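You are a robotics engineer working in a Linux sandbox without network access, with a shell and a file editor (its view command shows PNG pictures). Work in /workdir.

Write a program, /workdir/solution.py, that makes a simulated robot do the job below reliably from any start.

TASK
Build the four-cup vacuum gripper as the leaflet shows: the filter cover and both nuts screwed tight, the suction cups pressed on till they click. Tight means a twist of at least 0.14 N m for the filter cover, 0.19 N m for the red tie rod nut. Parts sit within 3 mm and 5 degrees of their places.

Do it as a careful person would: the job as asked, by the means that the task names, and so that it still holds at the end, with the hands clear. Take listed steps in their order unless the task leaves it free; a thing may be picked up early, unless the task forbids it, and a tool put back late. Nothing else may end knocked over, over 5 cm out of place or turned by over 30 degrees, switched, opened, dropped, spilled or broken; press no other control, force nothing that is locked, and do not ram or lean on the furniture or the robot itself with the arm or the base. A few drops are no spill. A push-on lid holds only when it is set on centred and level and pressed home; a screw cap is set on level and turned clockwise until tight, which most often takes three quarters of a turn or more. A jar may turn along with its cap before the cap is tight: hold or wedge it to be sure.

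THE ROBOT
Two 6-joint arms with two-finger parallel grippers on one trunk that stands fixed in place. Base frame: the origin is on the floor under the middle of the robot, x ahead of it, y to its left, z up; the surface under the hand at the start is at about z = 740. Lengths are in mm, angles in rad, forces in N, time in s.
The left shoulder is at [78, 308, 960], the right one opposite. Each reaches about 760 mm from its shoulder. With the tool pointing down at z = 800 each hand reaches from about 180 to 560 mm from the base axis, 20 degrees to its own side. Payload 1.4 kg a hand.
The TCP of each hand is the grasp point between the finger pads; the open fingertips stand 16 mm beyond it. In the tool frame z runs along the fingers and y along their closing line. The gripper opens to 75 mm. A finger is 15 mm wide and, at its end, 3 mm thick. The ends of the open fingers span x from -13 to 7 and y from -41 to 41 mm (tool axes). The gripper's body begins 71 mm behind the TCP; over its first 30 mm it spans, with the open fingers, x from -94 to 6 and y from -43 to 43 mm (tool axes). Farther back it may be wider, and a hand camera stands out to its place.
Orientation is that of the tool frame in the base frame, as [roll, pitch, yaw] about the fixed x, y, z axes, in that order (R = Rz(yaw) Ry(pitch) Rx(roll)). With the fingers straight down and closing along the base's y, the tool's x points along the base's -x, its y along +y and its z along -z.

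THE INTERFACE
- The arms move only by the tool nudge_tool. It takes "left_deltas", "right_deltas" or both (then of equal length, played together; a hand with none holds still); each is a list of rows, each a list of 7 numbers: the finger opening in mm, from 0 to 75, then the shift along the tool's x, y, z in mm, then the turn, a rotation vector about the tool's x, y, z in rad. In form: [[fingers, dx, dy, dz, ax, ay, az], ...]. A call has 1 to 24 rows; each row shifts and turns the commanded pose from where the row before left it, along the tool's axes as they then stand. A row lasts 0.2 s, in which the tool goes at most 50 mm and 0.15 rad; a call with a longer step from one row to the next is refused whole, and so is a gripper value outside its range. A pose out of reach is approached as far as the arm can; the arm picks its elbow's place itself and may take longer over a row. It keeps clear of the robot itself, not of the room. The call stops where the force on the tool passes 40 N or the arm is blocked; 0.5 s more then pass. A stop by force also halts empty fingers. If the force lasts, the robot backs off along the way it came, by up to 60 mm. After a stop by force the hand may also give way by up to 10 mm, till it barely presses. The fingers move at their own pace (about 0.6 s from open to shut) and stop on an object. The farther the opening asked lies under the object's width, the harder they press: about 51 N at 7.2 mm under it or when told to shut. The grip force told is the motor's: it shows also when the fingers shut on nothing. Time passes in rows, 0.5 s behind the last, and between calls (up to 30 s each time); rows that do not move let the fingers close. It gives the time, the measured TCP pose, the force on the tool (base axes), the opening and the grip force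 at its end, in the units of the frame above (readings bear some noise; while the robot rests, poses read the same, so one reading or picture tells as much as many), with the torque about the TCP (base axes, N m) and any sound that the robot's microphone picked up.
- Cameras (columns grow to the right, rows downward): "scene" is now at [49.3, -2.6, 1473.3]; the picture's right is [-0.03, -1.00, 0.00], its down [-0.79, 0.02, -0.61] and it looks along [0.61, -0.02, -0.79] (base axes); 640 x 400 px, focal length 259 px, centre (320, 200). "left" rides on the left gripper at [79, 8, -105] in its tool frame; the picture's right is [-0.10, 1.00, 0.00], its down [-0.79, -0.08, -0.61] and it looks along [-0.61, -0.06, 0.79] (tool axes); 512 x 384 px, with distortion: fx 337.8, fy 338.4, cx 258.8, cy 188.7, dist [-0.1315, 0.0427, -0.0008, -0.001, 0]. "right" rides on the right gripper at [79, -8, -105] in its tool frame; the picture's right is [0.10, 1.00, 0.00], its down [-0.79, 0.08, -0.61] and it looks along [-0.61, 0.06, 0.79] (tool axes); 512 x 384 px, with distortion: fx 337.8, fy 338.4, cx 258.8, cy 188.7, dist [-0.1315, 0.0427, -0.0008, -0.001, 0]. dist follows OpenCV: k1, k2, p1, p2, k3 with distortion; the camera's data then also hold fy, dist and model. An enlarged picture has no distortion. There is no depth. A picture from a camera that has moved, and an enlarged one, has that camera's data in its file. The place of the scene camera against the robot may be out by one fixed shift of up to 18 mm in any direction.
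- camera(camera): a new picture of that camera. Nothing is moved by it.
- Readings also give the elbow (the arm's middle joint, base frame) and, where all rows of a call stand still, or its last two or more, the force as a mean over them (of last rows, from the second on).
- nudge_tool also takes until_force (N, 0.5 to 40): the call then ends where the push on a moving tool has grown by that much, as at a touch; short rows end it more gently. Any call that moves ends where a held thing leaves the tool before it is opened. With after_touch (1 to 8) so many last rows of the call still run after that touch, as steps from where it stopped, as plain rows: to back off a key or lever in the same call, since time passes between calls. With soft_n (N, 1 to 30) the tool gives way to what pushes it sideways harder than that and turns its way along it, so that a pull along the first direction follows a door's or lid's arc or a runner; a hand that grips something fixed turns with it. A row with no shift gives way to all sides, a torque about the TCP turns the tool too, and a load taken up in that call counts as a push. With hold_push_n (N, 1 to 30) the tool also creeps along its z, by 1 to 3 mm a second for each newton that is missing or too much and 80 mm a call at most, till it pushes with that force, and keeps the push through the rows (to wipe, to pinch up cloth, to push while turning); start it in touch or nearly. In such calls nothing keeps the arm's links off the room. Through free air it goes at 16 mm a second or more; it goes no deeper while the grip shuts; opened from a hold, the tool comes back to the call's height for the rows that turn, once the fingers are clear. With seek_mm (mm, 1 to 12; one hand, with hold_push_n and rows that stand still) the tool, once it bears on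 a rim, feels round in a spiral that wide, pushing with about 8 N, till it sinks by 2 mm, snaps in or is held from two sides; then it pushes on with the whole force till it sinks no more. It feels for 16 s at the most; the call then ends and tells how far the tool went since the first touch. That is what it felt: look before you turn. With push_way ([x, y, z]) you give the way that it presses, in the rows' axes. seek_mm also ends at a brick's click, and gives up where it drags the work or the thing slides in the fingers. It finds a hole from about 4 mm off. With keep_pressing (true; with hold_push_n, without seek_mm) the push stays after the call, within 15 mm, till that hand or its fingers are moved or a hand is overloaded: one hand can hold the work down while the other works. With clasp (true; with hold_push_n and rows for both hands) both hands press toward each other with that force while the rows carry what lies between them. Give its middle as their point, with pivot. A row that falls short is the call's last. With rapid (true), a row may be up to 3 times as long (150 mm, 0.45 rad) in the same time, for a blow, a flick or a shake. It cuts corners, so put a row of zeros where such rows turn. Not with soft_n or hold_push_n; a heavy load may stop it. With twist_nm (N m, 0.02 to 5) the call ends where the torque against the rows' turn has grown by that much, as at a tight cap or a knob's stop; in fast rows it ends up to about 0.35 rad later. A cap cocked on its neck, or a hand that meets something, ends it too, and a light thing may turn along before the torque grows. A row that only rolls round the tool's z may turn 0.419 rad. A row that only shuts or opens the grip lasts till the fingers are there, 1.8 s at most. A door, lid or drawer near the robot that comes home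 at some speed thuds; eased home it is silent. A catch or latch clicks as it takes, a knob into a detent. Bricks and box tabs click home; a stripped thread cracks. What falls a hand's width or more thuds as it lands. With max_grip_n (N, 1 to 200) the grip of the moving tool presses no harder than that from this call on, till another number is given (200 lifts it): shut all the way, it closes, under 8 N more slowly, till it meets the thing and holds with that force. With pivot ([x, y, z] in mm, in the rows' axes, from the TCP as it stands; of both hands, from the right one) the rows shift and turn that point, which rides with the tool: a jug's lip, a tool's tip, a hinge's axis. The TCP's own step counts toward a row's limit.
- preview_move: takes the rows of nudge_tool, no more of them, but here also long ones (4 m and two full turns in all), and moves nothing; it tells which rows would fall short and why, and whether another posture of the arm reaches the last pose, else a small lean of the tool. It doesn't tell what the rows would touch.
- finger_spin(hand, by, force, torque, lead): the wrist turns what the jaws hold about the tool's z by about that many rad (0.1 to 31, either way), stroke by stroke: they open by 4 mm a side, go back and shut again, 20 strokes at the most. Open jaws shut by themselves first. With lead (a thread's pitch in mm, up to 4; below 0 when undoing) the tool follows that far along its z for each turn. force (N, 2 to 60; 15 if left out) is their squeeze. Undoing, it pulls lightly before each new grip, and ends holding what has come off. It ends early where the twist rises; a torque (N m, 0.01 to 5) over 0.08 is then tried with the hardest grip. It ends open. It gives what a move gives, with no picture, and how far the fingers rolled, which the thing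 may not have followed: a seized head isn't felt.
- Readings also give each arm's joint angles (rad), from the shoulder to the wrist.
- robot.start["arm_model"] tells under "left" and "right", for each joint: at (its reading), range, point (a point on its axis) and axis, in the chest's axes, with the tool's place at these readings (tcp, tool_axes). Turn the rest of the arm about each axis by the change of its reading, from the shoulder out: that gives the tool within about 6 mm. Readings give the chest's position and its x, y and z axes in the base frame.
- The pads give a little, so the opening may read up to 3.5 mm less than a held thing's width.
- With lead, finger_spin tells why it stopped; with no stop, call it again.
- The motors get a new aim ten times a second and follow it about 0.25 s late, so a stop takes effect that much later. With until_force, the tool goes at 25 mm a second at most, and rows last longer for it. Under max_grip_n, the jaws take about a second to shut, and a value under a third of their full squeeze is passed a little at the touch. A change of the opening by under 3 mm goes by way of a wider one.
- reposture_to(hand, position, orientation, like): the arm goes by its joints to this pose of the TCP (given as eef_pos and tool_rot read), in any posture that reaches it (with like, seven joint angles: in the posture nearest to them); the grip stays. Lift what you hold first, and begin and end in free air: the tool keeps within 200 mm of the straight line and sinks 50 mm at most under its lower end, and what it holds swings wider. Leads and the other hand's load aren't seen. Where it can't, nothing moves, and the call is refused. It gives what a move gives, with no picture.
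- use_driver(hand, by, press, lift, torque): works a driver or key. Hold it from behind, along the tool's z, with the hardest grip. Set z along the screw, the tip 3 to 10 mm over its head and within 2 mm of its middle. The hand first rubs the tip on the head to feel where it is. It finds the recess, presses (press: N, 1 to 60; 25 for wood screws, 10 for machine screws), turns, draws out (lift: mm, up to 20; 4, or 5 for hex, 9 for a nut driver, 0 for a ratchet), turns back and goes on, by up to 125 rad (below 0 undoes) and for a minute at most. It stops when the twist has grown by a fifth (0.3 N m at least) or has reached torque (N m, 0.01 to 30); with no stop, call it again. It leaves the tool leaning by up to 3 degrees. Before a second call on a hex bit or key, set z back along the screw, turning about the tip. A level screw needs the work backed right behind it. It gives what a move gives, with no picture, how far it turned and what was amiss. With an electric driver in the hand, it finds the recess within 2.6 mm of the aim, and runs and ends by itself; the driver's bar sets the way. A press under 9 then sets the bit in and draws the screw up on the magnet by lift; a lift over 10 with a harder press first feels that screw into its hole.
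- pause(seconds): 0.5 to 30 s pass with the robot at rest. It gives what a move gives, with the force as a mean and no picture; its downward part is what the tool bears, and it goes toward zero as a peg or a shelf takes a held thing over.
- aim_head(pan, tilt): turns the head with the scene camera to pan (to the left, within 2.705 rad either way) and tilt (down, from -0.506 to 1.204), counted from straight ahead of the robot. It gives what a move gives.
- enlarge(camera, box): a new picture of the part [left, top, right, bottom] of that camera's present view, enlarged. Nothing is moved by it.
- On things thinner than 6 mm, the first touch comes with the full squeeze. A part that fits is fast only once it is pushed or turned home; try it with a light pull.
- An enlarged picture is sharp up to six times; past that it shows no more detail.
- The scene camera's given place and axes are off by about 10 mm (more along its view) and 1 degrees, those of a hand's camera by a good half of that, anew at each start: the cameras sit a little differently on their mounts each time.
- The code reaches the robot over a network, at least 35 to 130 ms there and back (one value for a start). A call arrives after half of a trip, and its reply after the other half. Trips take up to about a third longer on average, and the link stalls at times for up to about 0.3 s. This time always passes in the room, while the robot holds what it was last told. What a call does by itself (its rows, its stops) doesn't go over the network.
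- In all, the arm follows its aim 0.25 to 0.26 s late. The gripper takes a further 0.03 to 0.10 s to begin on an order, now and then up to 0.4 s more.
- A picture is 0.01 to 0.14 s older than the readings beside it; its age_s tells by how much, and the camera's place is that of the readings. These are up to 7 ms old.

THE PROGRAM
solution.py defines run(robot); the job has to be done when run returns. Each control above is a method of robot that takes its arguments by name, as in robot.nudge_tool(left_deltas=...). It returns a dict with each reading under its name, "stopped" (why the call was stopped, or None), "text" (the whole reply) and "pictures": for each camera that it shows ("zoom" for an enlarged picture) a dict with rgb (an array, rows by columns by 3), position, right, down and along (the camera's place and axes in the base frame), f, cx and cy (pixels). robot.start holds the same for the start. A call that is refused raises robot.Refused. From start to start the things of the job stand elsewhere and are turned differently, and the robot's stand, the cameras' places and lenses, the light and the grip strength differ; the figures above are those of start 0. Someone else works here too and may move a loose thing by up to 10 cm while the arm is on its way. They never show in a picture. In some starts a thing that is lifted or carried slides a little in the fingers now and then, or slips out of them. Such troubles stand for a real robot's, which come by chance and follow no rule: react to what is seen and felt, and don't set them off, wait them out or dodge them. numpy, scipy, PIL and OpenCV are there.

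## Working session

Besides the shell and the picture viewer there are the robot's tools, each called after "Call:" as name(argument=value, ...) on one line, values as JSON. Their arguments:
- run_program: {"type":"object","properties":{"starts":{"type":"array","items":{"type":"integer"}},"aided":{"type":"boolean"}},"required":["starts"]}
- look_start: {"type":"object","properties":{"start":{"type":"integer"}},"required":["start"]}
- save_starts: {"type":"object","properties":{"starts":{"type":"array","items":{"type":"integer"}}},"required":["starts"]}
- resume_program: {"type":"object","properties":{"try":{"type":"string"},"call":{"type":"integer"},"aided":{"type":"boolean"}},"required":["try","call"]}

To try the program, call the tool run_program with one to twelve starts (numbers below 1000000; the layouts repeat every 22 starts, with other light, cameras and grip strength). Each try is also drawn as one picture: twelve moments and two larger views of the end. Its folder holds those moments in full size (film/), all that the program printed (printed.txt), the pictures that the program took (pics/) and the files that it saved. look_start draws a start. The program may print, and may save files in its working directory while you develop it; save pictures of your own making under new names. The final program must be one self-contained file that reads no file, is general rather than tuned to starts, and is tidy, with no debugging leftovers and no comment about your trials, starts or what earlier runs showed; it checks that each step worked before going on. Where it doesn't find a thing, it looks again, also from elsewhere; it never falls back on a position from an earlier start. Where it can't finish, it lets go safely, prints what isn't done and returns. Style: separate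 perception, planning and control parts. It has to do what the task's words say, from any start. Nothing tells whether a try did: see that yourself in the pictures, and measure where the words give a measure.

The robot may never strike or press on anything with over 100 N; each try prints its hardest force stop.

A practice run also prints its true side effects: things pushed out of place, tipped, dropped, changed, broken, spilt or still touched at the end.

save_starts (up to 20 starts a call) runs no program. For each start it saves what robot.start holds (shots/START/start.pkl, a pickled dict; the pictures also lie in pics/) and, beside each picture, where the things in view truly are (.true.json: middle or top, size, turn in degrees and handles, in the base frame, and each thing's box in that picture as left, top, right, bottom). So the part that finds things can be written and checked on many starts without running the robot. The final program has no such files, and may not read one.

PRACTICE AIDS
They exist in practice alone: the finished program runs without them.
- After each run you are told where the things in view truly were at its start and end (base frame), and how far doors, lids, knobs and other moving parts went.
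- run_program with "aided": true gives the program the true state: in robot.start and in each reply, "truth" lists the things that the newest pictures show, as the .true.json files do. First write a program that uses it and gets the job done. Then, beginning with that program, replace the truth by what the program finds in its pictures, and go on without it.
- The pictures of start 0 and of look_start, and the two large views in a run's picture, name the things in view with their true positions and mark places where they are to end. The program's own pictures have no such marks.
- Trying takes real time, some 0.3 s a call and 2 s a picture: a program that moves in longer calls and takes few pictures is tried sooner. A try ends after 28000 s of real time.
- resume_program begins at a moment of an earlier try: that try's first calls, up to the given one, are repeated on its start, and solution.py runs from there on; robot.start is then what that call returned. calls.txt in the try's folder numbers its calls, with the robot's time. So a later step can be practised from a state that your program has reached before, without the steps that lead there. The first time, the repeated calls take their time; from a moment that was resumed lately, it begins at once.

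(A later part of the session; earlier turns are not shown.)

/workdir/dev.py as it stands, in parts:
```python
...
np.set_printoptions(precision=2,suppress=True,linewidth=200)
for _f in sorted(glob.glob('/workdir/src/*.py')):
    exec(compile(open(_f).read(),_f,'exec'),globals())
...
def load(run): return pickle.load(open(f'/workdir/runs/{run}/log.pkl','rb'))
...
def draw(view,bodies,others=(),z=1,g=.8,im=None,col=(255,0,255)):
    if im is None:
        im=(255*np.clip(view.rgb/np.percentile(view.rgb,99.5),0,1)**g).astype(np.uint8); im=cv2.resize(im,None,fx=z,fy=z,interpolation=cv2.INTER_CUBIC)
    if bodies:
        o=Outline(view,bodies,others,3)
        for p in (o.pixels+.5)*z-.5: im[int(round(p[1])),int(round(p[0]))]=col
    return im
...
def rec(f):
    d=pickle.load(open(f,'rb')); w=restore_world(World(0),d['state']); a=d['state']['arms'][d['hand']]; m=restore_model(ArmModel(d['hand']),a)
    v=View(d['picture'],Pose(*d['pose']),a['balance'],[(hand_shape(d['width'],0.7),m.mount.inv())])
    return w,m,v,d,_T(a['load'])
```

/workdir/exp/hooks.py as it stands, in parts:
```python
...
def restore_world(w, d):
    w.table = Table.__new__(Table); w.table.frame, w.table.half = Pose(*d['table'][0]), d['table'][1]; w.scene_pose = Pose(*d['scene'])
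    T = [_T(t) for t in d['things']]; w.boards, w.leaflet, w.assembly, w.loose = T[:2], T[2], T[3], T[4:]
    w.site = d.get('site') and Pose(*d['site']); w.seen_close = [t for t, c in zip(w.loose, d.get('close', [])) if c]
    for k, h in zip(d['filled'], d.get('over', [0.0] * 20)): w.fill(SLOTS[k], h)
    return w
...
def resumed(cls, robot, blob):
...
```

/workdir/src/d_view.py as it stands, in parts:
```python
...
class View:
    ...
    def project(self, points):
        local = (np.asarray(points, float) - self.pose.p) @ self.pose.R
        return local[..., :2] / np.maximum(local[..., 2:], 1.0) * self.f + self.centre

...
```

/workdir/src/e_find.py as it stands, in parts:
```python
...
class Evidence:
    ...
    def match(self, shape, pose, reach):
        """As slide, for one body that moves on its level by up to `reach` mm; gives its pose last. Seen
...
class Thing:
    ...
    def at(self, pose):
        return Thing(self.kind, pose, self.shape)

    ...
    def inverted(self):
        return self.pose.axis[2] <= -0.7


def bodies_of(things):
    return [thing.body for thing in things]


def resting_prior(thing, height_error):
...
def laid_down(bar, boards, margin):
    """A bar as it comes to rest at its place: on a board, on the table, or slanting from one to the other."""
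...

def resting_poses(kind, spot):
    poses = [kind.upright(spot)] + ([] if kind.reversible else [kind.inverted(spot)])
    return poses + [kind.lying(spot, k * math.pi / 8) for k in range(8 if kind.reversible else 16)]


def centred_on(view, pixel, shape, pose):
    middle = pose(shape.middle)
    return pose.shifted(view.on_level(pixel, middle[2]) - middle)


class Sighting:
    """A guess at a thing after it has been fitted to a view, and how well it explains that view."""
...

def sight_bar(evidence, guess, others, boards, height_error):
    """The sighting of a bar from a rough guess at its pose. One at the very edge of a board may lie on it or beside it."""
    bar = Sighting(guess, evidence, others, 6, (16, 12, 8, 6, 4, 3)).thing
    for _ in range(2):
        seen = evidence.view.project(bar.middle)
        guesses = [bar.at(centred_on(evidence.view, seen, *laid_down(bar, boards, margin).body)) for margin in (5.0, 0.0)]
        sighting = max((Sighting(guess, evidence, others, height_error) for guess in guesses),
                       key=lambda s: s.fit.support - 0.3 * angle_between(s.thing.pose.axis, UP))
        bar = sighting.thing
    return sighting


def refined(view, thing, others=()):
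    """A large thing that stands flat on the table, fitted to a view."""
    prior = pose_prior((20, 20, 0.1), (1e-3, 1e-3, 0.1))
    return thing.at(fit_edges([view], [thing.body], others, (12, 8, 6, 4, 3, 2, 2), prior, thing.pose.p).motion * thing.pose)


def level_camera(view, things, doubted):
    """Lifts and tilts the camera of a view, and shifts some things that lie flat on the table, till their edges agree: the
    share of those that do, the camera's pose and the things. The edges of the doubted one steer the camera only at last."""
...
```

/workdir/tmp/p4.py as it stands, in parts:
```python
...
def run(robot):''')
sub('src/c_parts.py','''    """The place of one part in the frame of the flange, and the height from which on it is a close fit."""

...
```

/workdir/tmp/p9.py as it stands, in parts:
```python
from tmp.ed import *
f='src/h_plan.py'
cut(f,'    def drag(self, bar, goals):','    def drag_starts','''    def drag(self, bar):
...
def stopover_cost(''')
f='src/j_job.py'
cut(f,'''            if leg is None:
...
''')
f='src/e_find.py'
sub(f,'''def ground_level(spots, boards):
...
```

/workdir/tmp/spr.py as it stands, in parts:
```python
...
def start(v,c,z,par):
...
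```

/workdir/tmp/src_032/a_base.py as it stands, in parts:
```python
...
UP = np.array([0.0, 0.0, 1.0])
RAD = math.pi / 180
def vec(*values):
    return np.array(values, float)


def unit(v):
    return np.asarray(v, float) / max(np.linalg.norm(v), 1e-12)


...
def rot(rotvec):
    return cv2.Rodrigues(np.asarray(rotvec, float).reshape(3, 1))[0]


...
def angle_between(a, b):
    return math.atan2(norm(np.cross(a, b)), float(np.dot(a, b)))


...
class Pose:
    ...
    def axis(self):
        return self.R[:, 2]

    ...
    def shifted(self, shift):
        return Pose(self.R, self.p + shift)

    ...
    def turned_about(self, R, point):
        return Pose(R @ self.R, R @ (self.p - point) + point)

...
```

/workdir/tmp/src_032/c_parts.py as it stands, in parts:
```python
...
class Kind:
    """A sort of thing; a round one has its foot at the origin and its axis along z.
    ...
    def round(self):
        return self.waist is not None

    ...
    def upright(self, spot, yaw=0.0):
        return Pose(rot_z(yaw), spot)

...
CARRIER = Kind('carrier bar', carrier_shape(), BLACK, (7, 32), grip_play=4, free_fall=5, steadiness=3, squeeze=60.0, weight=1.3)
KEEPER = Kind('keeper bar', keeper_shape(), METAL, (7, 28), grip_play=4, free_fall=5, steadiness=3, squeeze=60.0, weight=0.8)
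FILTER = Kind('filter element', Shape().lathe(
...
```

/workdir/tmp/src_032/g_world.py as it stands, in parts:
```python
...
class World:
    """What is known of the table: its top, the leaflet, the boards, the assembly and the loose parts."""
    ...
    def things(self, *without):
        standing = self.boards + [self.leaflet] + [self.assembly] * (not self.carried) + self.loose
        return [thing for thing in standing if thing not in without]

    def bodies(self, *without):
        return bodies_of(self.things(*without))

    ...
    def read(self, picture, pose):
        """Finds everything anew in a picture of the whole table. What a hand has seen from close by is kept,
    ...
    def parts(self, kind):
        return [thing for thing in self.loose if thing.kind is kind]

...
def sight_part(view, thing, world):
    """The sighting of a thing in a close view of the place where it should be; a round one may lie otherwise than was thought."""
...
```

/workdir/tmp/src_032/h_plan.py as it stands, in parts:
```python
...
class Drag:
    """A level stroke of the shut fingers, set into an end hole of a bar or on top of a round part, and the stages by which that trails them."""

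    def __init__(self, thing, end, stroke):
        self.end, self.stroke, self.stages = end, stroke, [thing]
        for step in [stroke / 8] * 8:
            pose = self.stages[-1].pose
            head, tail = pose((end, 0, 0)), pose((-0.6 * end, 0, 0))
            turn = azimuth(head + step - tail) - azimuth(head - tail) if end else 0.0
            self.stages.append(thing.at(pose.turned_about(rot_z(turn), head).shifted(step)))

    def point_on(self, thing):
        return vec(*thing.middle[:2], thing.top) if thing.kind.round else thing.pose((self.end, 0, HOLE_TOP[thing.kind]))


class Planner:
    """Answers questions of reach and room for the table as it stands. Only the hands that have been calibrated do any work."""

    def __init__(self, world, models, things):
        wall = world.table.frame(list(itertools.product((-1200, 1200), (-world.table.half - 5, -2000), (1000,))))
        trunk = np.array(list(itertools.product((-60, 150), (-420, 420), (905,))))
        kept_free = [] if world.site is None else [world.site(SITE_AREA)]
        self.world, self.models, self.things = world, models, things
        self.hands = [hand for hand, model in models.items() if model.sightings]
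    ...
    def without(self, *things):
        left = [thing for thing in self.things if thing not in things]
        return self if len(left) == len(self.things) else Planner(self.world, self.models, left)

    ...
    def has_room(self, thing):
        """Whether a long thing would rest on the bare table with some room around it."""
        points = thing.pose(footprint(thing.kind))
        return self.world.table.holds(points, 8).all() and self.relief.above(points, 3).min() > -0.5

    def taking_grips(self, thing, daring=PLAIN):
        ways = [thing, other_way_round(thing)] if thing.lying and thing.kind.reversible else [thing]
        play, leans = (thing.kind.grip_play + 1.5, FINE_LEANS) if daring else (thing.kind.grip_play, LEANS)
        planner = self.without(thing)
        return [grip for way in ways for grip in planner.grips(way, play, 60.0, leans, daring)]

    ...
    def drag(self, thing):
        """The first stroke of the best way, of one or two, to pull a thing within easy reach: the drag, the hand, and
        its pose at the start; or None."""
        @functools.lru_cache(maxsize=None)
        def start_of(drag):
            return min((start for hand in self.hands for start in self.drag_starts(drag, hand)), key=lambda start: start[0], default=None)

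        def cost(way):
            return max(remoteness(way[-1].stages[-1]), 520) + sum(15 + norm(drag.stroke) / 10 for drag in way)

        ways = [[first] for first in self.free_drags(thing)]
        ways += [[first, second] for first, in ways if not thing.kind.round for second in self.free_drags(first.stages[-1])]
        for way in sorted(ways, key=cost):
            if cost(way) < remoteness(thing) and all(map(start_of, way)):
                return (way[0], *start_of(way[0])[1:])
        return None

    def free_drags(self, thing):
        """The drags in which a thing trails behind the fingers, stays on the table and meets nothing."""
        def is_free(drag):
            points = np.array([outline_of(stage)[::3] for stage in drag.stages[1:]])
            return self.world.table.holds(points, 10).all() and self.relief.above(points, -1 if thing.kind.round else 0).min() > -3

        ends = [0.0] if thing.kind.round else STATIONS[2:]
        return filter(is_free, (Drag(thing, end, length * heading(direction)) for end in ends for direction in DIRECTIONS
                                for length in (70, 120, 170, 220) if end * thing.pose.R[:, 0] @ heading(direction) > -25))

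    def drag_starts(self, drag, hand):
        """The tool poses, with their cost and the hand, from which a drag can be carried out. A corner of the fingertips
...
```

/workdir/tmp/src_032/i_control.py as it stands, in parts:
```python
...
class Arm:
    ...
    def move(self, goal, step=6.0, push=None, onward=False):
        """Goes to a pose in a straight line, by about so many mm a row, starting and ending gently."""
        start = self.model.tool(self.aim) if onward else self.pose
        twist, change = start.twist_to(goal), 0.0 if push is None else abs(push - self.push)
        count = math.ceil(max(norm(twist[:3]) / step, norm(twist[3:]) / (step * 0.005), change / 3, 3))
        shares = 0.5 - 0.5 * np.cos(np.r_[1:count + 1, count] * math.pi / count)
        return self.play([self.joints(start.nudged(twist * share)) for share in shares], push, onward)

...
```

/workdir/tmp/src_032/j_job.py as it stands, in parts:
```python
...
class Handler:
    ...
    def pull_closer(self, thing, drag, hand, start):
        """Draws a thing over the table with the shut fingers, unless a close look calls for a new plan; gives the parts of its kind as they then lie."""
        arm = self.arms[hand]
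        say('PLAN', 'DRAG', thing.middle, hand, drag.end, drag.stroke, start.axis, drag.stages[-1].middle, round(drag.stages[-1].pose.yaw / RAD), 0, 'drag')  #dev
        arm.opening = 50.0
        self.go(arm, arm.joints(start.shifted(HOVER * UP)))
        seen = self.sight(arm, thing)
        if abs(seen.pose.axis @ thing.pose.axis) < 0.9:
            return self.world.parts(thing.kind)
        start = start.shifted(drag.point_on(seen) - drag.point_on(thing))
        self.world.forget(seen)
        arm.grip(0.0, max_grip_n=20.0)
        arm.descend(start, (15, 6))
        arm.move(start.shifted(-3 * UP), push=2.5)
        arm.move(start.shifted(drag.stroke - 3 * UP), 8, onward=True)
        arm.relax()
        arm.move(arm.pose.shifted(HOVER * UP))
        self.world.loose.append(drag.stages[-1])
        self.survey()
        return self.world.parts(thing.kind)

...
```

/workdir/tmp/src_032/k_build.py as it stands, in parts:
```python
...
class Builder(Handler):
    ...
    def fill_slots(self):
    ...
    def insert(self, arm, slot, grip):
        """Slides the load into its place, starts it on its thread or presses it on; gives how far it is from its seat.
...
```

```bash
cd /workdir && cat > tmp/e1.py <<'EOF'
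import sys; sys.path.insert(0,'/workdir')
from tmp.ed import *
f='src/c_parts.py'
sub(f,'''KEEPER = Kind('keeper bar\'''','''CARRIER_FALLS = vec(-101, 101, 180) * RAD
KEEPER = Kind('keeper bar\'''')
f='src/e_find.py'
sub(f,'''        return self.pose.axis[2] <= -0.7
''','''        return self.pose.axis[2] <= -0.7

    @property
    def fallen(self):
        """Whether it is a bar that does not rest on its foot."""
        return not self.kind.round and (self.lying or self.inverted)
''')
sub(f,'''def resting_poses(''','''def rolled(bar, angle):
    """An upright bar as it rests on the same ground after falling over by an angle about its length."""
    pose = bar.pose.turned_about(rot(angle * bar.pose.R[:, 0]), bar.middle)
    return bar.at(pose.shifted((bar.pose(bar.shape.extremes)[:, 2].min() - pose(bar.shape.extremes)[:, 2].min()) * UP))


def resting_poses(''')
cut(f,'def sight_bar(','def refined(','''def sight_bar(evidence, guess, others, boards, height_error):
    """The sighting of a bar from a rough guess at its pose. One at the very edge of a board may lie on it or beside it,
    and a carrier that is not seen clearly may have fallen over."""
    def fitted(bar):
        return Sighting(bar, evidence, others, 6, (16, 12, 8, 6, 4, 3, 2))

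    bar = fitted(guess).thing
    for _ in range(2):
        seen = evidence.view.project(bar.middle)
        guesses = [bar.at(centred_on(evidence.view, seen, *laid_down(bar, boards, margin).body)) for margin in (5.0, 0.0)]
        sighting = max((Sighting(guess, evidence, others, height_error) for guess in guesses),
                       key=lambda s: s.fit.support - 0.3 * angle_between(s.thing.pose.axis, UP))
        bar = sighting.thing
    if bar.kind is not CARRIER or sighting.fit.support > 0.62:
        return sighting
    rivals = [fitted(bar.at(evidence.match(*rolled(guesses[0], angle).body, 30)[2])) for angle in CARRIER_FALLS]
    return max([sighting] + rivals, key=lambda s: s.fit.support + s.share + 0.15 * (s is sighting))


''')
f='src/h_plan.py'
sub(f,'''class Planner:''','''class Topple:
    """As Drag, for a stroke across a fallen bar, at some place along it, that tips it over."""

    def __init__(self, bar, end, direction):
        self.end, self.stroke = end, 65 * direction
        self.stages = [bar, bar.at(bar.kind.upright(bar.middle + 36 * direction - 16 * UP, bar.pose.yaw))]

    def point_on(self, bar):
        return vec(*(bar.middle + self.end * bar.pose.R[:, 0] - 28 * unit(self.stroke))[:2], bar.top - 7)


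class Planner:''')
sub(f,'''        planner = self.without(thing)
        return [grip for way in ways for grip''','''        planner = self.without(thing)
        return [grip for way in ways if not way.fallen for grip''')
sub(f,'''    def free_drags(self''','''    def topple(self, bar):
        """As drag, for tipping a fallen bar toward its foot."""
        sides = [-bar.pose.axis] if bar.lying else [bar.pose.R[:, 1], -bar.pose.R[:, 1]]
        pushes = [Topple(bar, end, unit(side * (1, 1, 0))) for side in sides for end in (0, -20, 20, -60, 60)]
        starts = [(cost + abs(push.end) / 20 + 2 * (not self.has_room(push.stages[-1])), push, hand, pose)
                  for push in pushes for hand in self.hands for cost, _, pose in self.drag_starts(push, hand)]
        return min(starts, key=lambda start: start[0])[1:] if starts else None

    def free_drags(self''')
sub(f,'''        ways = [[first] for first in self.free_drags(thing)]
''','''        if thing.fallen:
            return self.topple(thing)
        ways = [[first] for first in self.free_drags(thing)]
''')
f='src/j_job.py'
sub(f,'''        if abs(seen.pose.axis @ thing.pose.axis) < 0.9:
''','''        alike = seen.pose.axis @ thing.pose.axis
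        if (abs(alike) if thing.kind.reversible else alike) < 0.9:
''')
EOF
./py tmp/e1.py; cat > tmp/x.py <<'EOF'
import sys; sys.path.insert(0,'/workdir')
from dev import *
ims=[]
for f in sorted(glob.glob('runs/032_start49/v04[4-9]*_sight.pkl')+glob.glob('runs/032_start49/v05*_sight.pkl'))[:4]:
    w,m,v,d,_=rec(f); t=w.parts(CARRIER)[0]; t0=time.time(); s=sight_part(v,t,w); print(f,round(s.fit.support,2),round(s.share,2),s.thing.middle,s.thing.pose.axis,'%.1f'%(time.time()-t0))
    ims.append(draw(v,[s.thing.body],w.bodies(t)))
    P=Planner(w,{'left':m},w.things(t)); r=P.drag(s.thing); print(r and (r[0].end,r[0].stroke,r[1],r[2].p,r[2].axis))
cv2.imwrite('tmp/a.png',np.vstack([np.hstack(ims[:2]),np.hstack(ims[2:4])])[...,::-1])
s=pickle.load(open('runs/032_start49/v0443_scan.pkl','rb')); pic=s['picture']; pic['rgb']=pic['rgb'].astype(np.float32); w=restore_world(World(0),s['state']); w.read(pic,w.scene_pose); t=w.parts(CARRIER)[0]; print(t.middle,t.pose.axis)
EOF
./py tmp/x.py
```

```text
runs/032_start49/v0446_sight.pkl 0.78 0.61 [433.09 322.78 762.88] [-0.13 -0.97 -0.21] 0.9
(0, array([ 8.32, 64.47,  0.  ]), 'left', array([426.7 , 295.01, 792.42]), array([ 0.5 ,  0.  , -0.87]))
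runs/032_start49/v0467_sight.pkl 0.72 0.64 [434.41 322.39 761.83] [-0.13 -0.97 -0.21] 1.1
(0, array([ 8.43, 64.45,  0.  ]), 'left', array([427.98, 294.63, 791.51]), array([ 0.5 ,  0.  , -0.87]))
runs/032_start49/v0489_sight.pkl 0.78 0.54 [433.36 323.15 763.4 ] [-0.13 -0.97 -0.21] 0.9
(0, array([ 8.4 , 64.45,  0.  ]), 'left', array([426.94, 295.39, 794.42]), array([ 0.5 ,  0.  , -0.87]))
runs/032_start49/v0511_sight.pkl 0.72 0.49 [433.94 322.85 762.3 ] [-0.12 -0.97 -0.22] 0.9
(0, array([ 8.29, 64.47,  0.  ]), 'left', array([427.56, 295.08, 792.1 ]), array([ 0.5 ,  0.  , -0.87]))
[435.31 324.67 760.71] [-0.13 -0.97 -0.21]
```

View /workdir/tmp/a.png

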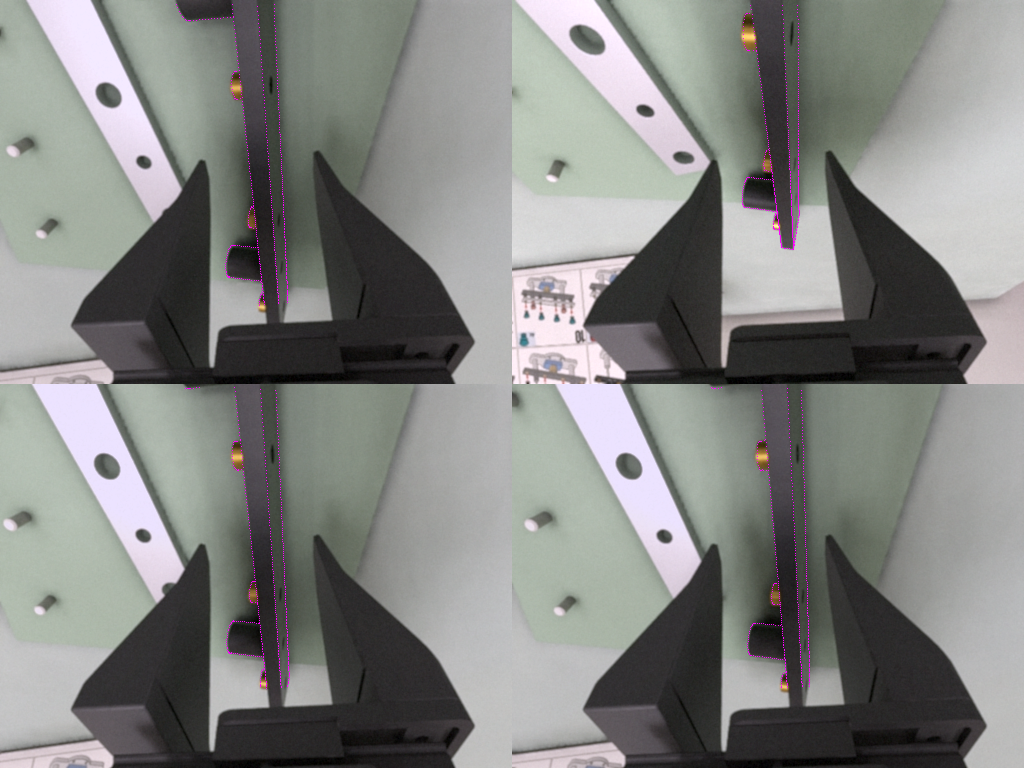

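```bash
cd /workdir && cat rs.sh mk.sh; ls exp; cat exp/$(ls -t exp | grep '^e' | head -1); sed -n 440,446p runs/032_start49/calls.txt | cut -c1-150; cat runs/032_start49/log.txt | tail -3 | cut -c1-200
```

```text
#!/bin/bash
# rs.sh state.pkl exp.py : builds a solution that resumes from a state
cd /workdir; cat src/*.py exp/hooks.py > solution.py
python3 -c "
import sys,zlib,base64;print('BLOB=',repr(base64.b64encode(zlib.compress(open('$1','rb').read())).decode()))" >> solution.py
shift; cat "$@" >> solution.py
#!/bin/bash
cat "$@" > /workdir/solution.py
common.py
e1.py
e10.py
e11.py
e12.py
e13.py
e14.py
e15.py
e2.py
e3.py
e4.py
e40.py
e5.py
e6.py
e7.py
e8.py
e9.py
hooks.py
def run(robot):
    job = Builder(robot)
    try:
        job.persist(job.get_ready)
        checkpoint(job, 'ready')
    except Impasse:
        pass
440 685.8 s enlarge
441 685.9 s enlarge
442 686.0 s enlarge
443 686.0 s enlarge
444 696.9 s nudge_tool
445 698.0 s pause
446 698.0 s enlarge
[550 779s] PLAN carrier bar [442.8  334.25 766.01] l dir-7 lean18 sl18 op49 > l dir-90 lean18 sl18 op49 4.1 stop
[553 795s] sight carrier bar 0.24 0.08 [-16.34  -2.35   0.06] [ 0.2 -0.1 -0.8] TRUE[10.6 -4.8 -4.1] tilt102 yaw-7.0
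[553 795s] SETBACK the carrier bar is not where it was
```

```bash
cd /workdir && python3 -c "
import pickle; d=pickle.load(open('runs/032_start49/v0443_scan.pkl','rb'))['state']; pickle.dump(d,open('tmp/s49.pkl','wb')); print(d['calls'], d['filled'])"
cat > exp/e41.py <<'EOF'
def run(robot):
    job = resumed(Builder, robot, BLOB)
    job.to_do = job.to_do[:1]
    try:
        job.fill_slots()
    except Impasse:
        pass
EOF
./rs.sh tmp/s49.pkl exp/e41.py
```

```text
443 [0, 1, 2, 3]
```

Call:
resume_program(try="032_start49", call=443, aided=true)

```text
start 49: the program ran to its end; ended at 792 s after 85 calls; force stops 0; side effects: none; picture: runs/033_start49/film.png
truly, at the start (base frame, mm): gripper flange middle [432.0, -20.0, 796.0], turned -89.0 degrees; filter element middle [293.0, 40.0, 753.0], turned -61.0 degrees; spacer tube middle [568.0, 65.0, 762.0], turned -19.0 degrees; spacer tube middle [267.0, -33.0, 762.0], turned 58.0 degrees; carrier bar middle [442.0, 370.0, 766.0], turned -5.0 degrees; keeper bar middle [351.0, 262.0, 752.0], turned -176.0 degrees; coil spring middle [499.0, -557.0, 750.0], turned 86.0 degrees; cup plunger middle [440.0, -349.0, 778.0], turned -173.0 degrees; coil spring middle [656.0, -362.0, 750.0], turned -56.0 degrees; cup plunger middle [361.0, -456.0, 778.0], turned 18.0 degrees; coil spring middle [530.0, -410.0, 758.0], turned -141.0 degrees; cup plunger middle [591.0, -122.0, 770.0], turned 58.0 degrees; coil spring middle [224.0, -428.0, 750.0], turned 102.0 degrees; cup plunger middle [632.0, -495.0, 770.0], turned 18.0 degrees; filter cover middle [326.0, 96.0, 752.0], turned 53.0 degrees; red tie rod nut middle [275.0, -291.0, 763.0], turned 76.0 degrees
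truly, at the end (base frame, mm): gripper flange middle [400.0, 41.0, 796.0], turned -100.0 degrees; filter element middle [400.0, 42.0, 773.0], turned -58.0 degrees; spacer tube middle [385.0, -37.0, 774.0], turned -19.0 degrees; spacer tube middle [414.0, 120.0, 774.0], turned 28.0 degrees; carrier bar middle [400.0, 41.0, 814.0], turned -101.0 degrees; keeper bar middle [351.0, 262.0, 752.0], turned -176.0 degrees; coil spring middle [499.0, -557.0, 750.0], turned 86.0 degrees; cup plunger middle [440.0, -349.0, 778.0], turned -173.0 degrees; coil spring middle [656.0, -362.0, 750.0], turned -56.0 degrees; cup plunger middle [361.0, -456.0, 778.0], turned 18.0 degrees; coil spring middle [530.0, -410.0, 758.0], turned -141.0 degrees; cup plunger middle [591.0, -122.0, 770.0], turned 58.0 degrees; coil spring middle [224.0, -428.0, 750.0], turned 102.0 degrees; cup plunger middle [632.0, -495.0, 770.0], turned 18.0 degrees; filter cover middle [400.0, 41.0, 780.0], turned -152.0 degrees; red tie rod nut middle [275.0, -291.0, 763.0], turned 76.0 degrees
```

```bash
cd /workdir; cut -c1-170 runs/033_start49/log.txt; head -20 runs/033_start49/moves.txt | cut -c1-170
```

```text
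[443 0s] CHECKPOINT before carrier bar 0.0
[443 0s] PLAN carrier bar [440.24 334.56 766.01] l dir-7 lean6 sl6 op49 > l dir-100 lean6 sl6 op49 0.3 final
[446 690s] sight carrier bar 0.76 0.62 [-3.88  5.44 18.75] [101.2 -12.8  -0.5] TRUE[ 3.   4.5 -1. ] tilt102 yaw-7.0
[446 690s] PLAN DRAG [434.04 322.55 763.01] left 0 [ 8.55 64.44  0.  ] [ 0.5   0.   -0.87] [438.77 358.24 765.01] 173 0 drag
[449 696s] sight carrier bar 0.85 0.69 [ 2.05  0.52 -2.09] [0.1 0.  0. ] TRUE[0.9 3.9 1.1] tilt102 yaw-7.0
[474 715s] SURVEY missing [] TRUE[ 3.9  2.8 -0. ] tilt0 yaw-100.0
[474 715s] PLAN DRAG [438.68 349.5  763.03] left 0 [ 8.82 64.4   0.  ] [ 0.5   0.   -0.87] [443.57 385.17 765.03] 172 0 drag
[477 728s] sight carrier bar 0.62 0.65 [-1.45 -1.29  2.69] [ 5.3 -0.4 -0.4] TRUE[ 3.9  2.7 -0.1] tilt90 yaw-7.0
[502 747s] SURVEY missing [] TRUE[ 3.9  2.8 -0. ] tilt0 yaw-100.0
[502 747s] PLAN carrier bar [442.94 383.17 766.11] l dir-7 lean6 sl6 op49 > l dir-100 lean6 sl6 op49 0.3 final
[506 760s] sight carrier bar 0.81 0.7 [-0.07 -0.87  0.46] [ 0.4  0.  -0. ] TRUE[ 2.1  3.8 -0.6] tilt0 yaw-7.0
[509 765s] at grip [ 1.06 -0.23 -0.69] [ 0.  -0.2 -0.1]
[513 769s] load 0.79 [-0.06  0.06  0.24] [ 0.3 -0.1  0.1] at [-1.44  0.05 11.82] 31.6 TRUE[ 2.2  2.4 -1.4] tilt1 yaw-7.0
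[516 775s] assembly 0.76 399 [-0.33 -1.28  0.13] [-0.1  0.1 -0.5] TRUE[ 4.2  4.  -0.1] tilt0 yaw-100.0
[517 775s] load 0.8 [-0.08  0.07  0.07] [ 0.4 -0.2 -0.1] at [-1.52  0.12 11.89] 31.6 TRUE[ 3.4  4.1 -1.1] tilt0 yaw-100.0
[521 783s] before [0. 0. 0.] [-0.44  0.17  0.6 ] [0.2 0.4 0.2]
[522 784s]   tap [ 0.08  0.11 -5.78] [-0.   0.1 -0. ] [0.6, -0.7, -2.6]
[523 787s]   SHORT carrier bar 0.0 [-0.1   0.28  0.19] [-0.   0.2  0.1] [-1.6, -0.3, 1.1]
[528 792s] assembly 0.78 715 [0.57 0.63 0.18] [-0.  -0.1  0. ] TRUE[ 3.8  3.4 -0.2] tilt0 yaw-100.0
[528 792s] VERIFY carrier bar 0.3 0.81 TRUE[ 3.8  3.4 -0.2] tilt0 yaw-101.0
[528 792s] CHECKPOINT end
[444 689.2] nudge l 12  p [430.3, 336.7, 802.1] F [1.2, 0.3, 0.4] T [-0.01, 0.02, -0.03] w 49.0 0.1 
[445 690.2] pause r 0 {'seconds': 0.5} p [309.7, -452.3, 1150.7] F [-0.29, 0.01, 0.01] T [-0.01, 0.04, -0.01] w 74.8 0.1 
[447 695.1] nudge l 7  p [438.5, 295.9, 830.4] F [1.1, -0.8, -0.5] T [-0.04, 0.03, -0.01] w 49.9 0.0 
[448 696.2] pause r 0 {'seconds': 0.5} p [309.7, -452.3, 1150.8] F [-0.03, -0.24, -0.04] T [0.04, -0.03, -0.02] w 74.8 0.0 
[450 700.2] nudge l 1 {'max_grip_n': 20.0} p [437.8, 295.7, 831.0] F [-0.13, 0.03, -0.11] T [0.01, 0.0, 0.02] w 0.0 28.4 
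[451 702.0] nudge l 6  p [434.6, 298.1, 804.9] F [-0.6, 1.2, -0.1] T [0.0, 0.01, 0.01] w 0.0 27.7 
[452 703.3] nudge l 4  p [434.8, 297.3, 794.6] F [0.2, 0.6, 0.5] T [0.0, 0.01, 0.0] w 0.0 28.7 
[453 704.7] nudge l 4  p [419.6, 298.3, 773.5] F [0.2, 0.6, 0.3] T [0.01, -0.02, 0.01] w 0.0 28.2 
[454 707.2] nudge l 10  p [427.0, 356.9, 772.5] F [-1.5, -0.2, -0.5] T [-0.03, -0.01, 0.06] w 0.0 27.8 
[455 708.8] nudge l 5  p [427.2, 355.8, 771.5] F [0.5, -1.3, 1.8] T [0.0, -0.01, 0.01] w 0.0 28.1 
[456 711.0] nudge l 8  p [421.0, 355.6, 803.7] F [-1.0, 0.0, -0.8] T [0.02, 0.03, 0.03] w 0.0 28.2 
[457 714.0] nudge l 12  p [309.7, 452.7, 1152.6] F [-0.6, 0.0, -0.2] T [-0.01, -0.05, -0.04] w 0.0 28.3 
[458 715.0] aim_h r 0 {'pan': 0.0, 'tilt': 1.0} p [309.7, -452.3, 1150.8] F [0.1, 0.1, 0.7] T [-0.01, 0.0, 0.01] w 74.8 0.1 
[475 727.4] nudge l 11  p [438.1, 324.7, 831.5] F [1.4, -0.2, 0.3] T [-0.02, -0.01, -0.02] w 50.2 0.0 
[476 728.5] pause r 0 {'seconds': 0.5} p [309.7, -452.3, 1150.8] F [0.06, -0.06, 0.04] T [0.01, -0.02, 0.0] w 74.8 0.0 
[478 732.4] nudge l 1 {'max_grip_n': 20.0} p [436.4, 324.3, 829.5] F [0.08, -0.08, 0.06] T [-0.02, -0.04, 0.03] w 0.0 23.6 
[479 734.2] nudge l 6  p [436.7, 324.3, 804.8] F [-0.1, 0.4, 0.4] T [-0.02, 0.01, 0.01] w 0.0 23.8 
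[480 735.6] nudge l 4  p [435.5, 322.8, 795.2] F [-0.6, -0.7, -0.3] T [0.01, 0.03, 0.0] w 0.0 23.8 
[481 736.9] nudge l 4  p [424.5, 322.8, 779.2] F [-1.1, 0.1, 1.0] T [0.01, 0.02, 0.0] w 0.0 24.1 
[482 739.5] nudge l 10  p [433.3, 385.0, 779.0] F [-0.8, 0.0, -0.5] T [0.03, 0.0, 0.05] w 0.0 23.7 
```

```bash
cd /workdir && cat > tmp/e1.py <<'EOF'
import sys; sys.path.insert(0,'/workdir')
from tmp.ed import *
f='src/h_plan.py'
sub(f,'''by which that trails them."""

''','''by which that trails them."""

    PUSH = 2.5

''')
sub(f,'''that tips it over."""

''','''that tips it over."""

    PUSH = 0.0

''')
sub(f,'bar.top - 7)','bar.top - 6)')
f='src/j_job.py'
sub(f,'push=2.5)\n        arm.move(start.shifted(drag.stroke','push=drag.PUSH)\n        arm.move(start.shifted(drag.stroke')
EOF
./py tmp/e1.py; ./rs.sh tmp/s49.pkl exp/e41.py
```

```text
(no output)
```

Call:
resume_program(try="032_start49", call=443, aided=true)

```text
start 49: the program ran to its end; ended at 761 s after 57 calls; force stops 0; side effects: none; picture: runs/034_start49/film.png
truly, at the start (base frame, mm): gripper flange middle [432.0, -20.0, 796.0], turned -89.0 degrees; filter element middle [293.0, 40.0, 753.0], turned -61.0 degrees; spacer tube middle [568.0, 65.0, 762.0], turned -19.0 degrees; spacer tube middle [267.0, -33.0, 762.0], turned 58.0 degrees; carrier bar middle [442.0, 370.0, 766.0], turned -5.0 degrees; keeper bar middle [351.0, 262.0, 752.0], turned -176.0 degrees; coil spring middle [499.0, -557.0, 750.0], turned 86.0 degrees; cup plunger middle [440.0, -349.0, 778.0], turned -173.0 degrees; coil spring middle [656.0, -362.0, 750.0], turned -56.0 degrees; cup plunger middle [361.0, -456.0, 778.0], turned 18.0 degrees; coil spring middle [530.0, -410.0,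 758.0], turned -141.0 degrees; cup plunger middle [591.0, -122.0, 770.0], turned 58.0 degrees; coil spring middle [224.0, -428.0, 750.0], turned 102.0 degrees; cup plunger middle [632.0, -495.0, 770.0], turned 18.0 degrees; filter cover middle [326.0, 96.0, 752.0], turned 53.0 degrees; red tie rod nut middle [275.0, -291.0, 763.0], turned 76.0 degrees
truly, at the end (base frame, mm): gripper flange middle [400.0, 41.0, 796.0], turned -100.0 degrees; spacer tube middle [385.0, -37.0, 774.0], turned -19.0 degrees; spacer tube middle [414.0, 120.0, 774.0], turned 28.0 degrees; carrier bar middle [400.0, 41.0, 814.0], turned -100.0 degrees; keeper bar middle [351.0, 262.0, 752.0], turned -176.0 degrees; coil spring middle [499.0, -557.0, 750.0], turned 86.0 degrees; cup plunger middle [440.0, -349.0, 778.0], turned -173.0 degrees; coil spring middle [656.0, -362.0, 750.0], turned -56.0 degrees; cup plunger middle [361.0, -456.0, 778.0], turned 18.0 degrees; coil spring middle [530.0, -410.0, 758.0], turned -141.0 degrees; cup plunger middle [591.0, -122.0, 770.0], turned 58.0 degrees; coil spring middle [224.0, -428.0, 750.0], turned 102.0 degrees; cup plunger middle [632.0, -495.0, 770.0], turned 18.0 degrees; filter cover middle [400.0, 41.0, 780.0], turned -152.0 degrees; red tie rod nut middle [275.0, -291.0, 763.0], turned 76.0 degrees; red tie rod nut middle [395.0, -181.0, 755.0], turned 77.0 degrees
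```

```bash
cd /workdir; cut -c1-170 runs/034_start49/log.txt | head -12; sed -n 6,12p runs/034_start49/moves.txt | cut -c1-170
```

```text
[443 0s] CHECKPOINT before carrier bar 0.0
[443 0s] PLAN carrier bar [440.24 334.56 766.01] l dir-7 lean6 sl6 op49 > l dir-100 lean6 sl6 op49 0.3 final
[446 690s] sight carrier bar 0.75 0.61 [-3.88  5.69 18.82] [101.2 -12.7  -0.5] TRUE[ 2.9  4.2 -1.1] tilt102 yaw-7.0
[446 690s] PLAN DRAG [434.06 322.8  763.07] left 0 [ 8.51 64.44  0.  ] [ 0.5   0.   -0.87] [438.77 358.49 765.07] 173 0 drag
[449 696s] sight carrier bar 0.83 0.69 [ 2.08  0.34 -2.4 ] [ 0. -0. -0.] TRUE[0.9 3.9 1.3] tilt102 yaw-7.0
[474 715s] SURVEY missing [] TRUE[ 3.9  2.8 -0. ] tilt0 yaw-100.0
[474 715s] PLAN carrier bar [439.56 360.38 766.12] l dir-7 lean6 sl6 op49 > l dir-100 lean6 sl6 op49 0.3 final
[477 727s] sight carrier bar 0.79 0.74 [-0.24 -1.37  0.22] [ 0.3  0.1 -0.1] TRUE[ 2.6  4.1 -0.3] tilt0 yaw-7.0
[480 732s] at grip [-0.03  0.16 -0.68] [ 0.2  0.  -0. ]
[484 736s] load 0.79 [-0.09  0.01 -0.4 ] [ 0.2 -0.2 -0. ] at [-0.65  0.1  11.33] 31.6 TRUE[ 2.   3.5 -1.1] tilt1 yaw-7.0
[488 743s] assembly 0.75 418 [-0.47 -1.03  0.35] [-0.1  0.1 -0.4] TRUE[ 4.3  3.7 -0.4] tilt0 yaw-100.0
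[489 743s] load 0.81 [-0.2  -0.01  0.38] [ 0.2 -0.2 -0.1] at [-0.85  0.09 11.72] 31.6 TRUE[ 4.2  4.2 -0.7] tilt1 yaw-100.0
[451 702.1] nudge l 6  p [434.8, 298.5, 806.5] F [-0.4, 1.2, -0.1] T [0.0, 0.02, 0.0] w 0.0 27.7 
[452 703.5] nudge l 4  p [435.0, 297.4, 794.8] F [0.2, 0.7, 0.4] T [0.0, 0.01, 0.0] w 0.0 28.7 
[453 704.8] nudge l 4  p [429.5, 297.8, 781.2] F [0.1, 0.7, 0.3] T [0.01, -0.02, 0.0] w 0.0 28.2 
[454 707.4] nudge l 10  p [436.4, 362.1, 780.3] F [-1.0, 0.3, 0.3] T [-0.02, 0.02, 0.08] w 0.0 27.8 
[455 708.8] nudge l 4  p [431.5, 361.4, 775.5] F [-0.2, -0.7, 0.8] T [-0.03, -0.02, 0.02] w 0.0 28.1 
[456 710.9] nudge l 8  p [429.9, 360.5, 811.1] F [0.7, 1.0, 0.3] T [-0.01, 0.05, -0.01] w 0.0 28.7 
[457 714.0] nudge l 12  p [308.8, 452.7, 1153.3] F [-0.7, -1.0, -2.4] T [0.02, 0.0, -0.04] w 0.0 28.5 
```

```bash
cd /workdir && (./py tmp/mock.py 21 0 1 2 3 4 5 6 7 8 9 > tmp/m1.txt 2>&1 &) ; (./py tmp/mock.py 10 11 12 13 14 15 16 17 18 19 20 > tmp/m2.txt 2>&1 &); grep -n SETBACK runs/032_start*/log.txt | grep -v start49 | sed 's/runs.032_//; s/log.txt//' | cut -c1-150; n=$(grep -n "spring does not go" runs/032_start69/log.txt | cut -d: -f1); sed -n "$((n-22)),$((n+22))p" runs/032_start69/log.txt | cut -c1-160
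```

```text
start131/:192:[632 998s] SETBACK the spring is not where it was
start153/:199:[651 984s] SETBACK the spring is not where it was
start52/:251:[745 1235s] SETBACK the spring is not where it was
start52/:439:[1231 2128s] SETBACK the arm was stopped on its way: stopped in row 22 (right hand): the held thing left the tool; the commanded pose is 
start55/:9:[118 208s] SETBACK the suction cup is not where it was
start61/:10:[120 229s] SETBACK the spacer has slipped out of the fingers
start61/:140:[475 836s] SETBACK the arm was stopped on its way: stopped in row 11 (right hand): the held thing left the tool; the commanded pose is no
start61/:210:[650 1093s] SETBACK the spring is not where it was
start61/:287:[846 1387s] SETBACK the arm was stopped on its way: stopped in row 13 (right hand): the held thing left the tool; the commanded pose is n
start69/:209:[640 1021s] SETBACK the spring does not go into its place
start69/:491:[1383 2342s] SETBACK the flange is not where it was
[585 948s] before [0.75 0.5  0.  ] [0.52 0.31 1.09] [-0.1  0.1 -0.1]
[586 950s]   tap [ 1.07  1.12 -0.08] [ 0.2 -0.4 -0.1] [-0.2, 0.5, 3.2]
[591 955s] assembly 0.75 609 [-0.05  0.55  0.1 ] [0.  0.1 0.1] TRUE[21.1  2.2 -0.1] tilt0 yaw-110.0
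[592 955s] load 0.53 [-0.03 -0.05  0.  ] [ 0. -0. -0.] at [ 1.5  -0.    7.53] 16.8 TRUE[24.7  4.2  0.7] tilt0 yaw-140.0
[595 961s] before [-1.5  -0.25  0.  ] [-1.37 -0.23  3.78] [ 0.1 -0.  -0. ]
[596 963s]   tap [-0.56  0.05 -0.16] [-0.   0.  -0.1] [0.4, -0.2, 5.2]
[602 970s] assembly 0.75 608 [-0.23 -0.09 -0.01] [0.  0.1 0. ] TRUE[21.3  2.3  0. ] tilt0 yaw-110.0
[603 970s] load 0.52 [ 0.03  0.07 -0.01] [-0. -0.  0.] at [1.48 0.08 7.6 ] 16.8 TRUE[25.2  3.3  0.3] tilt0 yaw-140.0
[606 975s] before [ 1.25 -1.    0.  ] [ 0.76 -1.56  1.97] [-0.1  0.   0.1]
[607 977s]   tap [ 1.13  0.12 -0.34] [ 0.  -0.2 -0.1] [-0.1, -0.2, 5.0]
[612 983s] assembly 0.72 616 [-0.28  0.47  0.04] [ 0.1  0.1 -0. ] TRUE[21.6  1.8 -0. ] tilt0 yaw-110.0
[613 983s] load 0.55 [-0.01 -0.04 -0.  ] [ 0.  0. -0.] at [1.52 0.03 7.52] 16.8 TRUE[25.2  3.6  0.8] tilt0 yaw-140.0
[616 988s] before [0.   1.75 0.  ] [-0.52  1.7   1.67] [-0.2  0.4  0.2]
[617 990s]   tap [-0.6   0.05 -0.26] [0.1 0.  0.2] [-0.5, 0.4, 5.8]
[622 996s] assembly 0.76 593 [ 0.79 -1.19 -0.  ] [ 0.   0.1 -0.1] TRUE[20.8  3.   0. ] tilt0 yaw-110.0
[623 996s] load 0.54 [ 0.01  0.05 -0.  ] [-0. -0.  0.] at [1.54 0.08 7.51] 16.8 TRUE[24.8  4.8  0.3] tilt0 yaw-140.0
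[626 1001s] before [ 1.75 -0.25  0.  ] [ 1.38 -0.99  1.52] [-0.1  0.3 -0.1]
[627 1003s]   tap [ 0.04 -0.13 -0.34] [ 0.1  0.  -0.2] [-0.3, -0.6, 5.4]
[632 1009s] assembly 0.73 601 [-0.87  1.32  0.04] [0.  0.1 0.1] TRUE[21.7  1.6 -0. ] tilt0 yaw-110.0
[633 1009s] load 0.55 [ 0.   -0.05 -0.  ] [-0.  0.  0.] at [1.6  0.02 7.43] 16.8 TRUE[25.3  2.8  0.3] tilt0 yaw-140.0
[636 1014s] before [1.   1.25 0.  ] [0.97 1.32 3.13] [-0.   0.1 -0.2]
[637 1016s]   tap [ 0.99  1.08 -0.14] [ 0.3 -0.4 -0.2] [-0.2, 0.4, 6.2]
[640 1021s] SETBACK the spring does not go into its place
[644 1029s] load 0.51 [-0.02 -0.07  0.01] [ 0.  0. -0.] at [ 1.52 -0.04  7.53] 16.8 TRUE[25.8  5.8  0.6] tilt0 yaw-170.0
[644 1029s] put down 0.0
[652 1039s] sight spring 0.59 0.41 [3.2  0.1  0.01] [-0.1  0.  -0. ] TRUE[22.7  5.9 -0. ] tilt0 yaw-170.0
[670 1043s] SURVEY missing [] TRUE[21.1  2.5 -0. ] tilt0 yaw-110.0
[670 1043s] PLAN spring [ 323.28 -544.93  750.01] r dir0 lean6 sl6 op34 > r dir60 lean6 sl6 op34 0.1 final
[673 1058s] sight spring 0.57 0.37 [-0.56 -0.64 -0.01] [ 0.1  0.1 -0. ] TRUE[23.3  6.6 -0. ] tilt0 yaw-170.0
[676 1063s] at grip [-0.61  0.59 -0.81] [-0.  -0.  -0.2]
[680 1067s] load 0.47 [-0.85  0.23 -0.02] [ 0.  -0.1 -0. ] at [-0.82  0.23  9.39] 16.8 TRUE[22.6  6.  -0.3] tilt1 yaw-171.0
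[683 1074s] assembly 0.76 483 [-0.49  0.69 -0.14] [ 0.  -0.   0.1] TRUE[21.6  1.9  0.1] tilt0 yaw-110.0
[687 1078s] assembly 0.74 431 [ 0.91 -0.52 -0.27] [ 0.1 -0.  -0.2] TRUE[20.7  2.4  0.3] tilt0 yaw-110.0
[688 1078s] load 0.52 [ 1.13 -0.19  0.02] [-0.  -0.1 -0. ] at [0.32 0.04 9.41] 16.8 TRUE[21.7  3.1 -0.3] tilt0 yaw-111.0
[691 1083s] before [0. 0. 0.] [0.25 0.69 4.96] [ 0.1 -0.1  0. ]
[692 1085s]   tap [-0.43 -0.07 -7.23] [ 0.1  0.1 -0.1] [-0.8, -0.6, 2.1]
[693 1087s]   SHORT spring 0.0 [-0.52 -0.17  0.17] [ 0.1  0.1 -0.1] [0.5, 1.0, 2.7]
[698 1092s] assembly 0.75 645 [-0.33  0.17 -0.11] [0.1 0.  0. ] TRUE[21.   2.2  0.1] tilt0 yaw-110.0
[698 1092s] VERIFY spring 0.3 0.8 TRUE[22.1  1.7  0.1] tilt0 yaw-111.0
[698 1092s] CHECKPOINT before spring -120.0
[698 1092s] PLAN spring [434.76 -91.01 750.  ] l dir75 lean-12 sl-12 op34 > l dir60 lean-12 sl-12 op34 1.1 final
[702 1102s] sight spring 0.67 0.52 [-0.14  0.31  0.02] [-0.2  0.1  0. ] TRUE[22.4  2.7 -0. ] tilt0 yaw137.0
[704 1106s] again [ 1.31 -1.28  3.64] [-0.2 -0.2 -0.1]
[706 1109s] at grip [-1.07 -0.4  -2.18] [ 0.2  0.1 -0.1]
[710 1114s] load 0.51 [ 1.54  0.23 -0.01] [ 0. -0.  0.] at [1.69 0.25 9.31] 16.8 TRUE[23.5  3.6  2.3] tilt1 yaw138.0
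```

```bash
cd /workdir && sed -n 478,500p runs/032_start69/log.txt | cut -c1-170; for s in 131:192 153:199 52:251 61:210; do echo $s; n=${s#*:}; sed -n "$((n-2)),$((n+3))p" runs/032_start${s%:*}/log.txt | cut -c1-170; done
```

```text
[1350 2288s] sight suction cup 0.72 0.89 [ 1.19 -0.33 -0.84] [ 0.   0.2 -0. ] 
[1353 2294s] at grip [0.3  0.04 1.01] [ 0.1 -0.3 -0.2]
[1357 2299s] load 0.84 [ 0.27  0.15 -0.18] [-0.1  0.2  0. ] at [-2.2   0.04  7.45] 30.4 
[1360 2306s] assembly 0.71 515 [ 0.01 -0.12  0.1 ] [0.1 0.2 0. ] TRUE[22.1  2.6 -0.1] tilt0 yaw-112.0
[1363 2310s] assembly 0.7 469 [ 0.15 -0.05  0.05] [ 0.   0.1 -0. ] TRUE[22.   2.6 -0. ] tilt0 yaw-112.0
[1364 2310s] load 0.82 [ 0.05  0.   -0.07] [-0.1  0.   0. ] at [-2.16  0.05  7.38] 30.4 
[1367 2317s] before [0. 0. 0.] [-0.   -0.43  1.37] [-0.1  0.1 -0.3]
[1368 2319s]   tap [1.08 0.71 7.14] [ 0.3 -0.4 -0. ] [-0.5, 0.6, 1.8] 
[1373 2326s] assembly 0.7 480 [-0.29  0.93  0.17] [0.  0.1 0.2] TRUE[22.3  1.7 -0.2] tilt0 yaw-112.0
[1374 2326s] load 0.84 [ 0.02  0.01 -0.03] [-0.   0.1  0. ] at [-2.14  0.05  7.35] 30.4 
[1377 2333s] before [0.   0.75 0.  ] [-0.18  0.5   1.17] [-0.1  0.4  0. ]
[1378 2335s]   tap [0.97 1.14 7.07] [ 0.2 -0.3 -0. ] [0.3, -1.4, 2.3] 
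[1383 2342s] assembly 0.29 485 [-9.19  3.8  -0.1 ] [-0.  -0.  -3.4] TRUE[16.6  6.8  0.1] tilt0 yaw-113.0
[1383 2342s] SETBACK the flange is not where it was
[1388 2350s] load 0.18 [-1.97  0.17 -0.13] [-0.   0.5 -0. ] at [-3.78  0.22  7.32] 30.0 
[1388 2350s] put down 0.0
[1396 2368s] sight suction cup 0.75 0.9 [ 7.63 -4.75 -0.74] [-0.1  0.2 -0. ] 
[1414 2375s] SURVEY missing [] TRUE[22.   1.9  0. ] tilt0 yaw-113.0
[1414 2375s] PLAN suction cup [ 295.7  -284.07  752.52] r dir0 lean-6 sl-6 op49 > r dir-75 lean-6 sl-6 op49 0.5 final
[1417 2397s] sight suction cup 0.8 0.96 [ 0.   -0.42 -0.64] [-0.  0. -0.] 
[1420 2403s] at grip [-0.12 -0.69 -0.02] [ 0.1 -0.  -0. ]
[1424 2408s] load 0.64 [0.28 0.02 0.18] [0.4 0.2 0. ] at [-1.71  0.02  8.89] 30.4 
[1428 2417s] assembly 0.67 957 [-0.53  0.63 -0.08] [-0.1 -0.1  0.2] TRUE[22.6  1.1  0.1] tilt0 yaw-113.0
131:192
[627 980s] PLAN DRAG [735.98 370.8  748.71] left 0.0 [-115.91  -31.06    0.  ] [ 0.72  0.19 -0.67] [620.06 339.74 748.71] 112 0 drag
[632 998s] sight spring 0.46 0.22 [-15.79   8.86  -0.29] [  3.   -1.3 -89.9] TRUE[ 13.9 -12.    0.1] tilt90 yaw-72.0
[632 998s] SETBACK the spring is not where it was
[671 1028s] SURVEY missing [] 
[671 1028s] PLAN DRAG [738.75 372.05 748.75] left 0.0 [-115.91  -31.06    0.  ] [ 0.72  0.19 -0.67] [622.83 340.99 748.75] 112 0 drag
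[675 1045s] sight spring 0.53 0.26 [-18.11   8.11   0.43] [ -2.5   1.2 -95.6] TRUE[ 13.  -11.7   0.3] tilt90 yaw-72.0
153:199
[646 968s] PLAN spring [748.16 365.98 750.  ] l dir38 lean51 sl51 op34 > l dir120 lean48 sl48 op34 3.3 stop
[651 984s] sight spring 0.0 0.0 [ -6.51 -18.84   0.  ] [0. 0. 0.] TRUE[ 7.3 16.9 -1. ] tilt90 yaw-70.0
[651 984s] SETBACK the spring is not where it was
[690 1012s] SURVEY missing [] 
[690 1012s] PLAN spring [748.08 365.95 750.  ] l dir-45 lean51 sl51 op34 > l dir150 lean48 sl48 op34 3.8 stop
[694 1029s] sight spring 0.67 0.41 [-4.4  -2.21  7.46] [-12.6  87.7  13.1] TRUE[-4.3 -2.6  1.2] tilt90 yaw-70.0
52:251
[740 1222s] PLAN spring [439.66  12.27 750.  ] l dir45 lean0 sl0 op34 > l dir45 lean0 sl0 op34 0.0 final
[745 1235s] sight spring 0.46 0.16 [-0.02 -0.16  0.  ] [-0.3  0.1 -0.1] TRUE[-16.7  -0.2  -1. ] tilt90 yaw-30.0
[745 1235s] SETBACK the spring is not where it was
[763 1241s] SURVEY missing [] TRUE[-17.1   1.   -0. ] tilt0 yaw-104.0
[763 1241s] PLAN spring [440.41  12.57 748.7 ] l dir65 lean-30 sl60 op34 > l dir-105 lean54 sl54 op34 1.9 stop
[767 1258s] sight spring 0.59 0.13 [-1.42 -0.91 -1.02] [ 4.2 -2.  -3. ] TRUE[-16.4   0.6   0.5] tilt90 yaw-30.0
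61:210
[647 1087s] PLAN spring [264.05 -17.32 750.  ] r dir75 lean0 sl0 op28 > r dir-75 lean0 sl0 op34 0.2 final
[650 1093s] sight spring 0.03 -0.34 [19.73 10.6   0.  ] [-0. -0. -0.] TRUE[35.2 80.7 -0. ] tilt0 yaw121.0
[650 1093s] SETBACK the spring is not where it was
[663 1099s] SURVEY missing [] TRUE[-4.4 16.8 -0. ] tilt0 yaw-76.0
[663 1099s] PLAN spring [323.51  57.34 750.  ] r dir165 lean0 sl0 op34 > r dir-45 lean0 sl0 op34 0.3 final
[667 1116s] sight spring 0.65 0.28 [ 1.9  -0.24 -0.01] [ 0.1  0.1 -0. ] TRUE[-6.4 16.9  0. ] tilt0 yaw121.0
```

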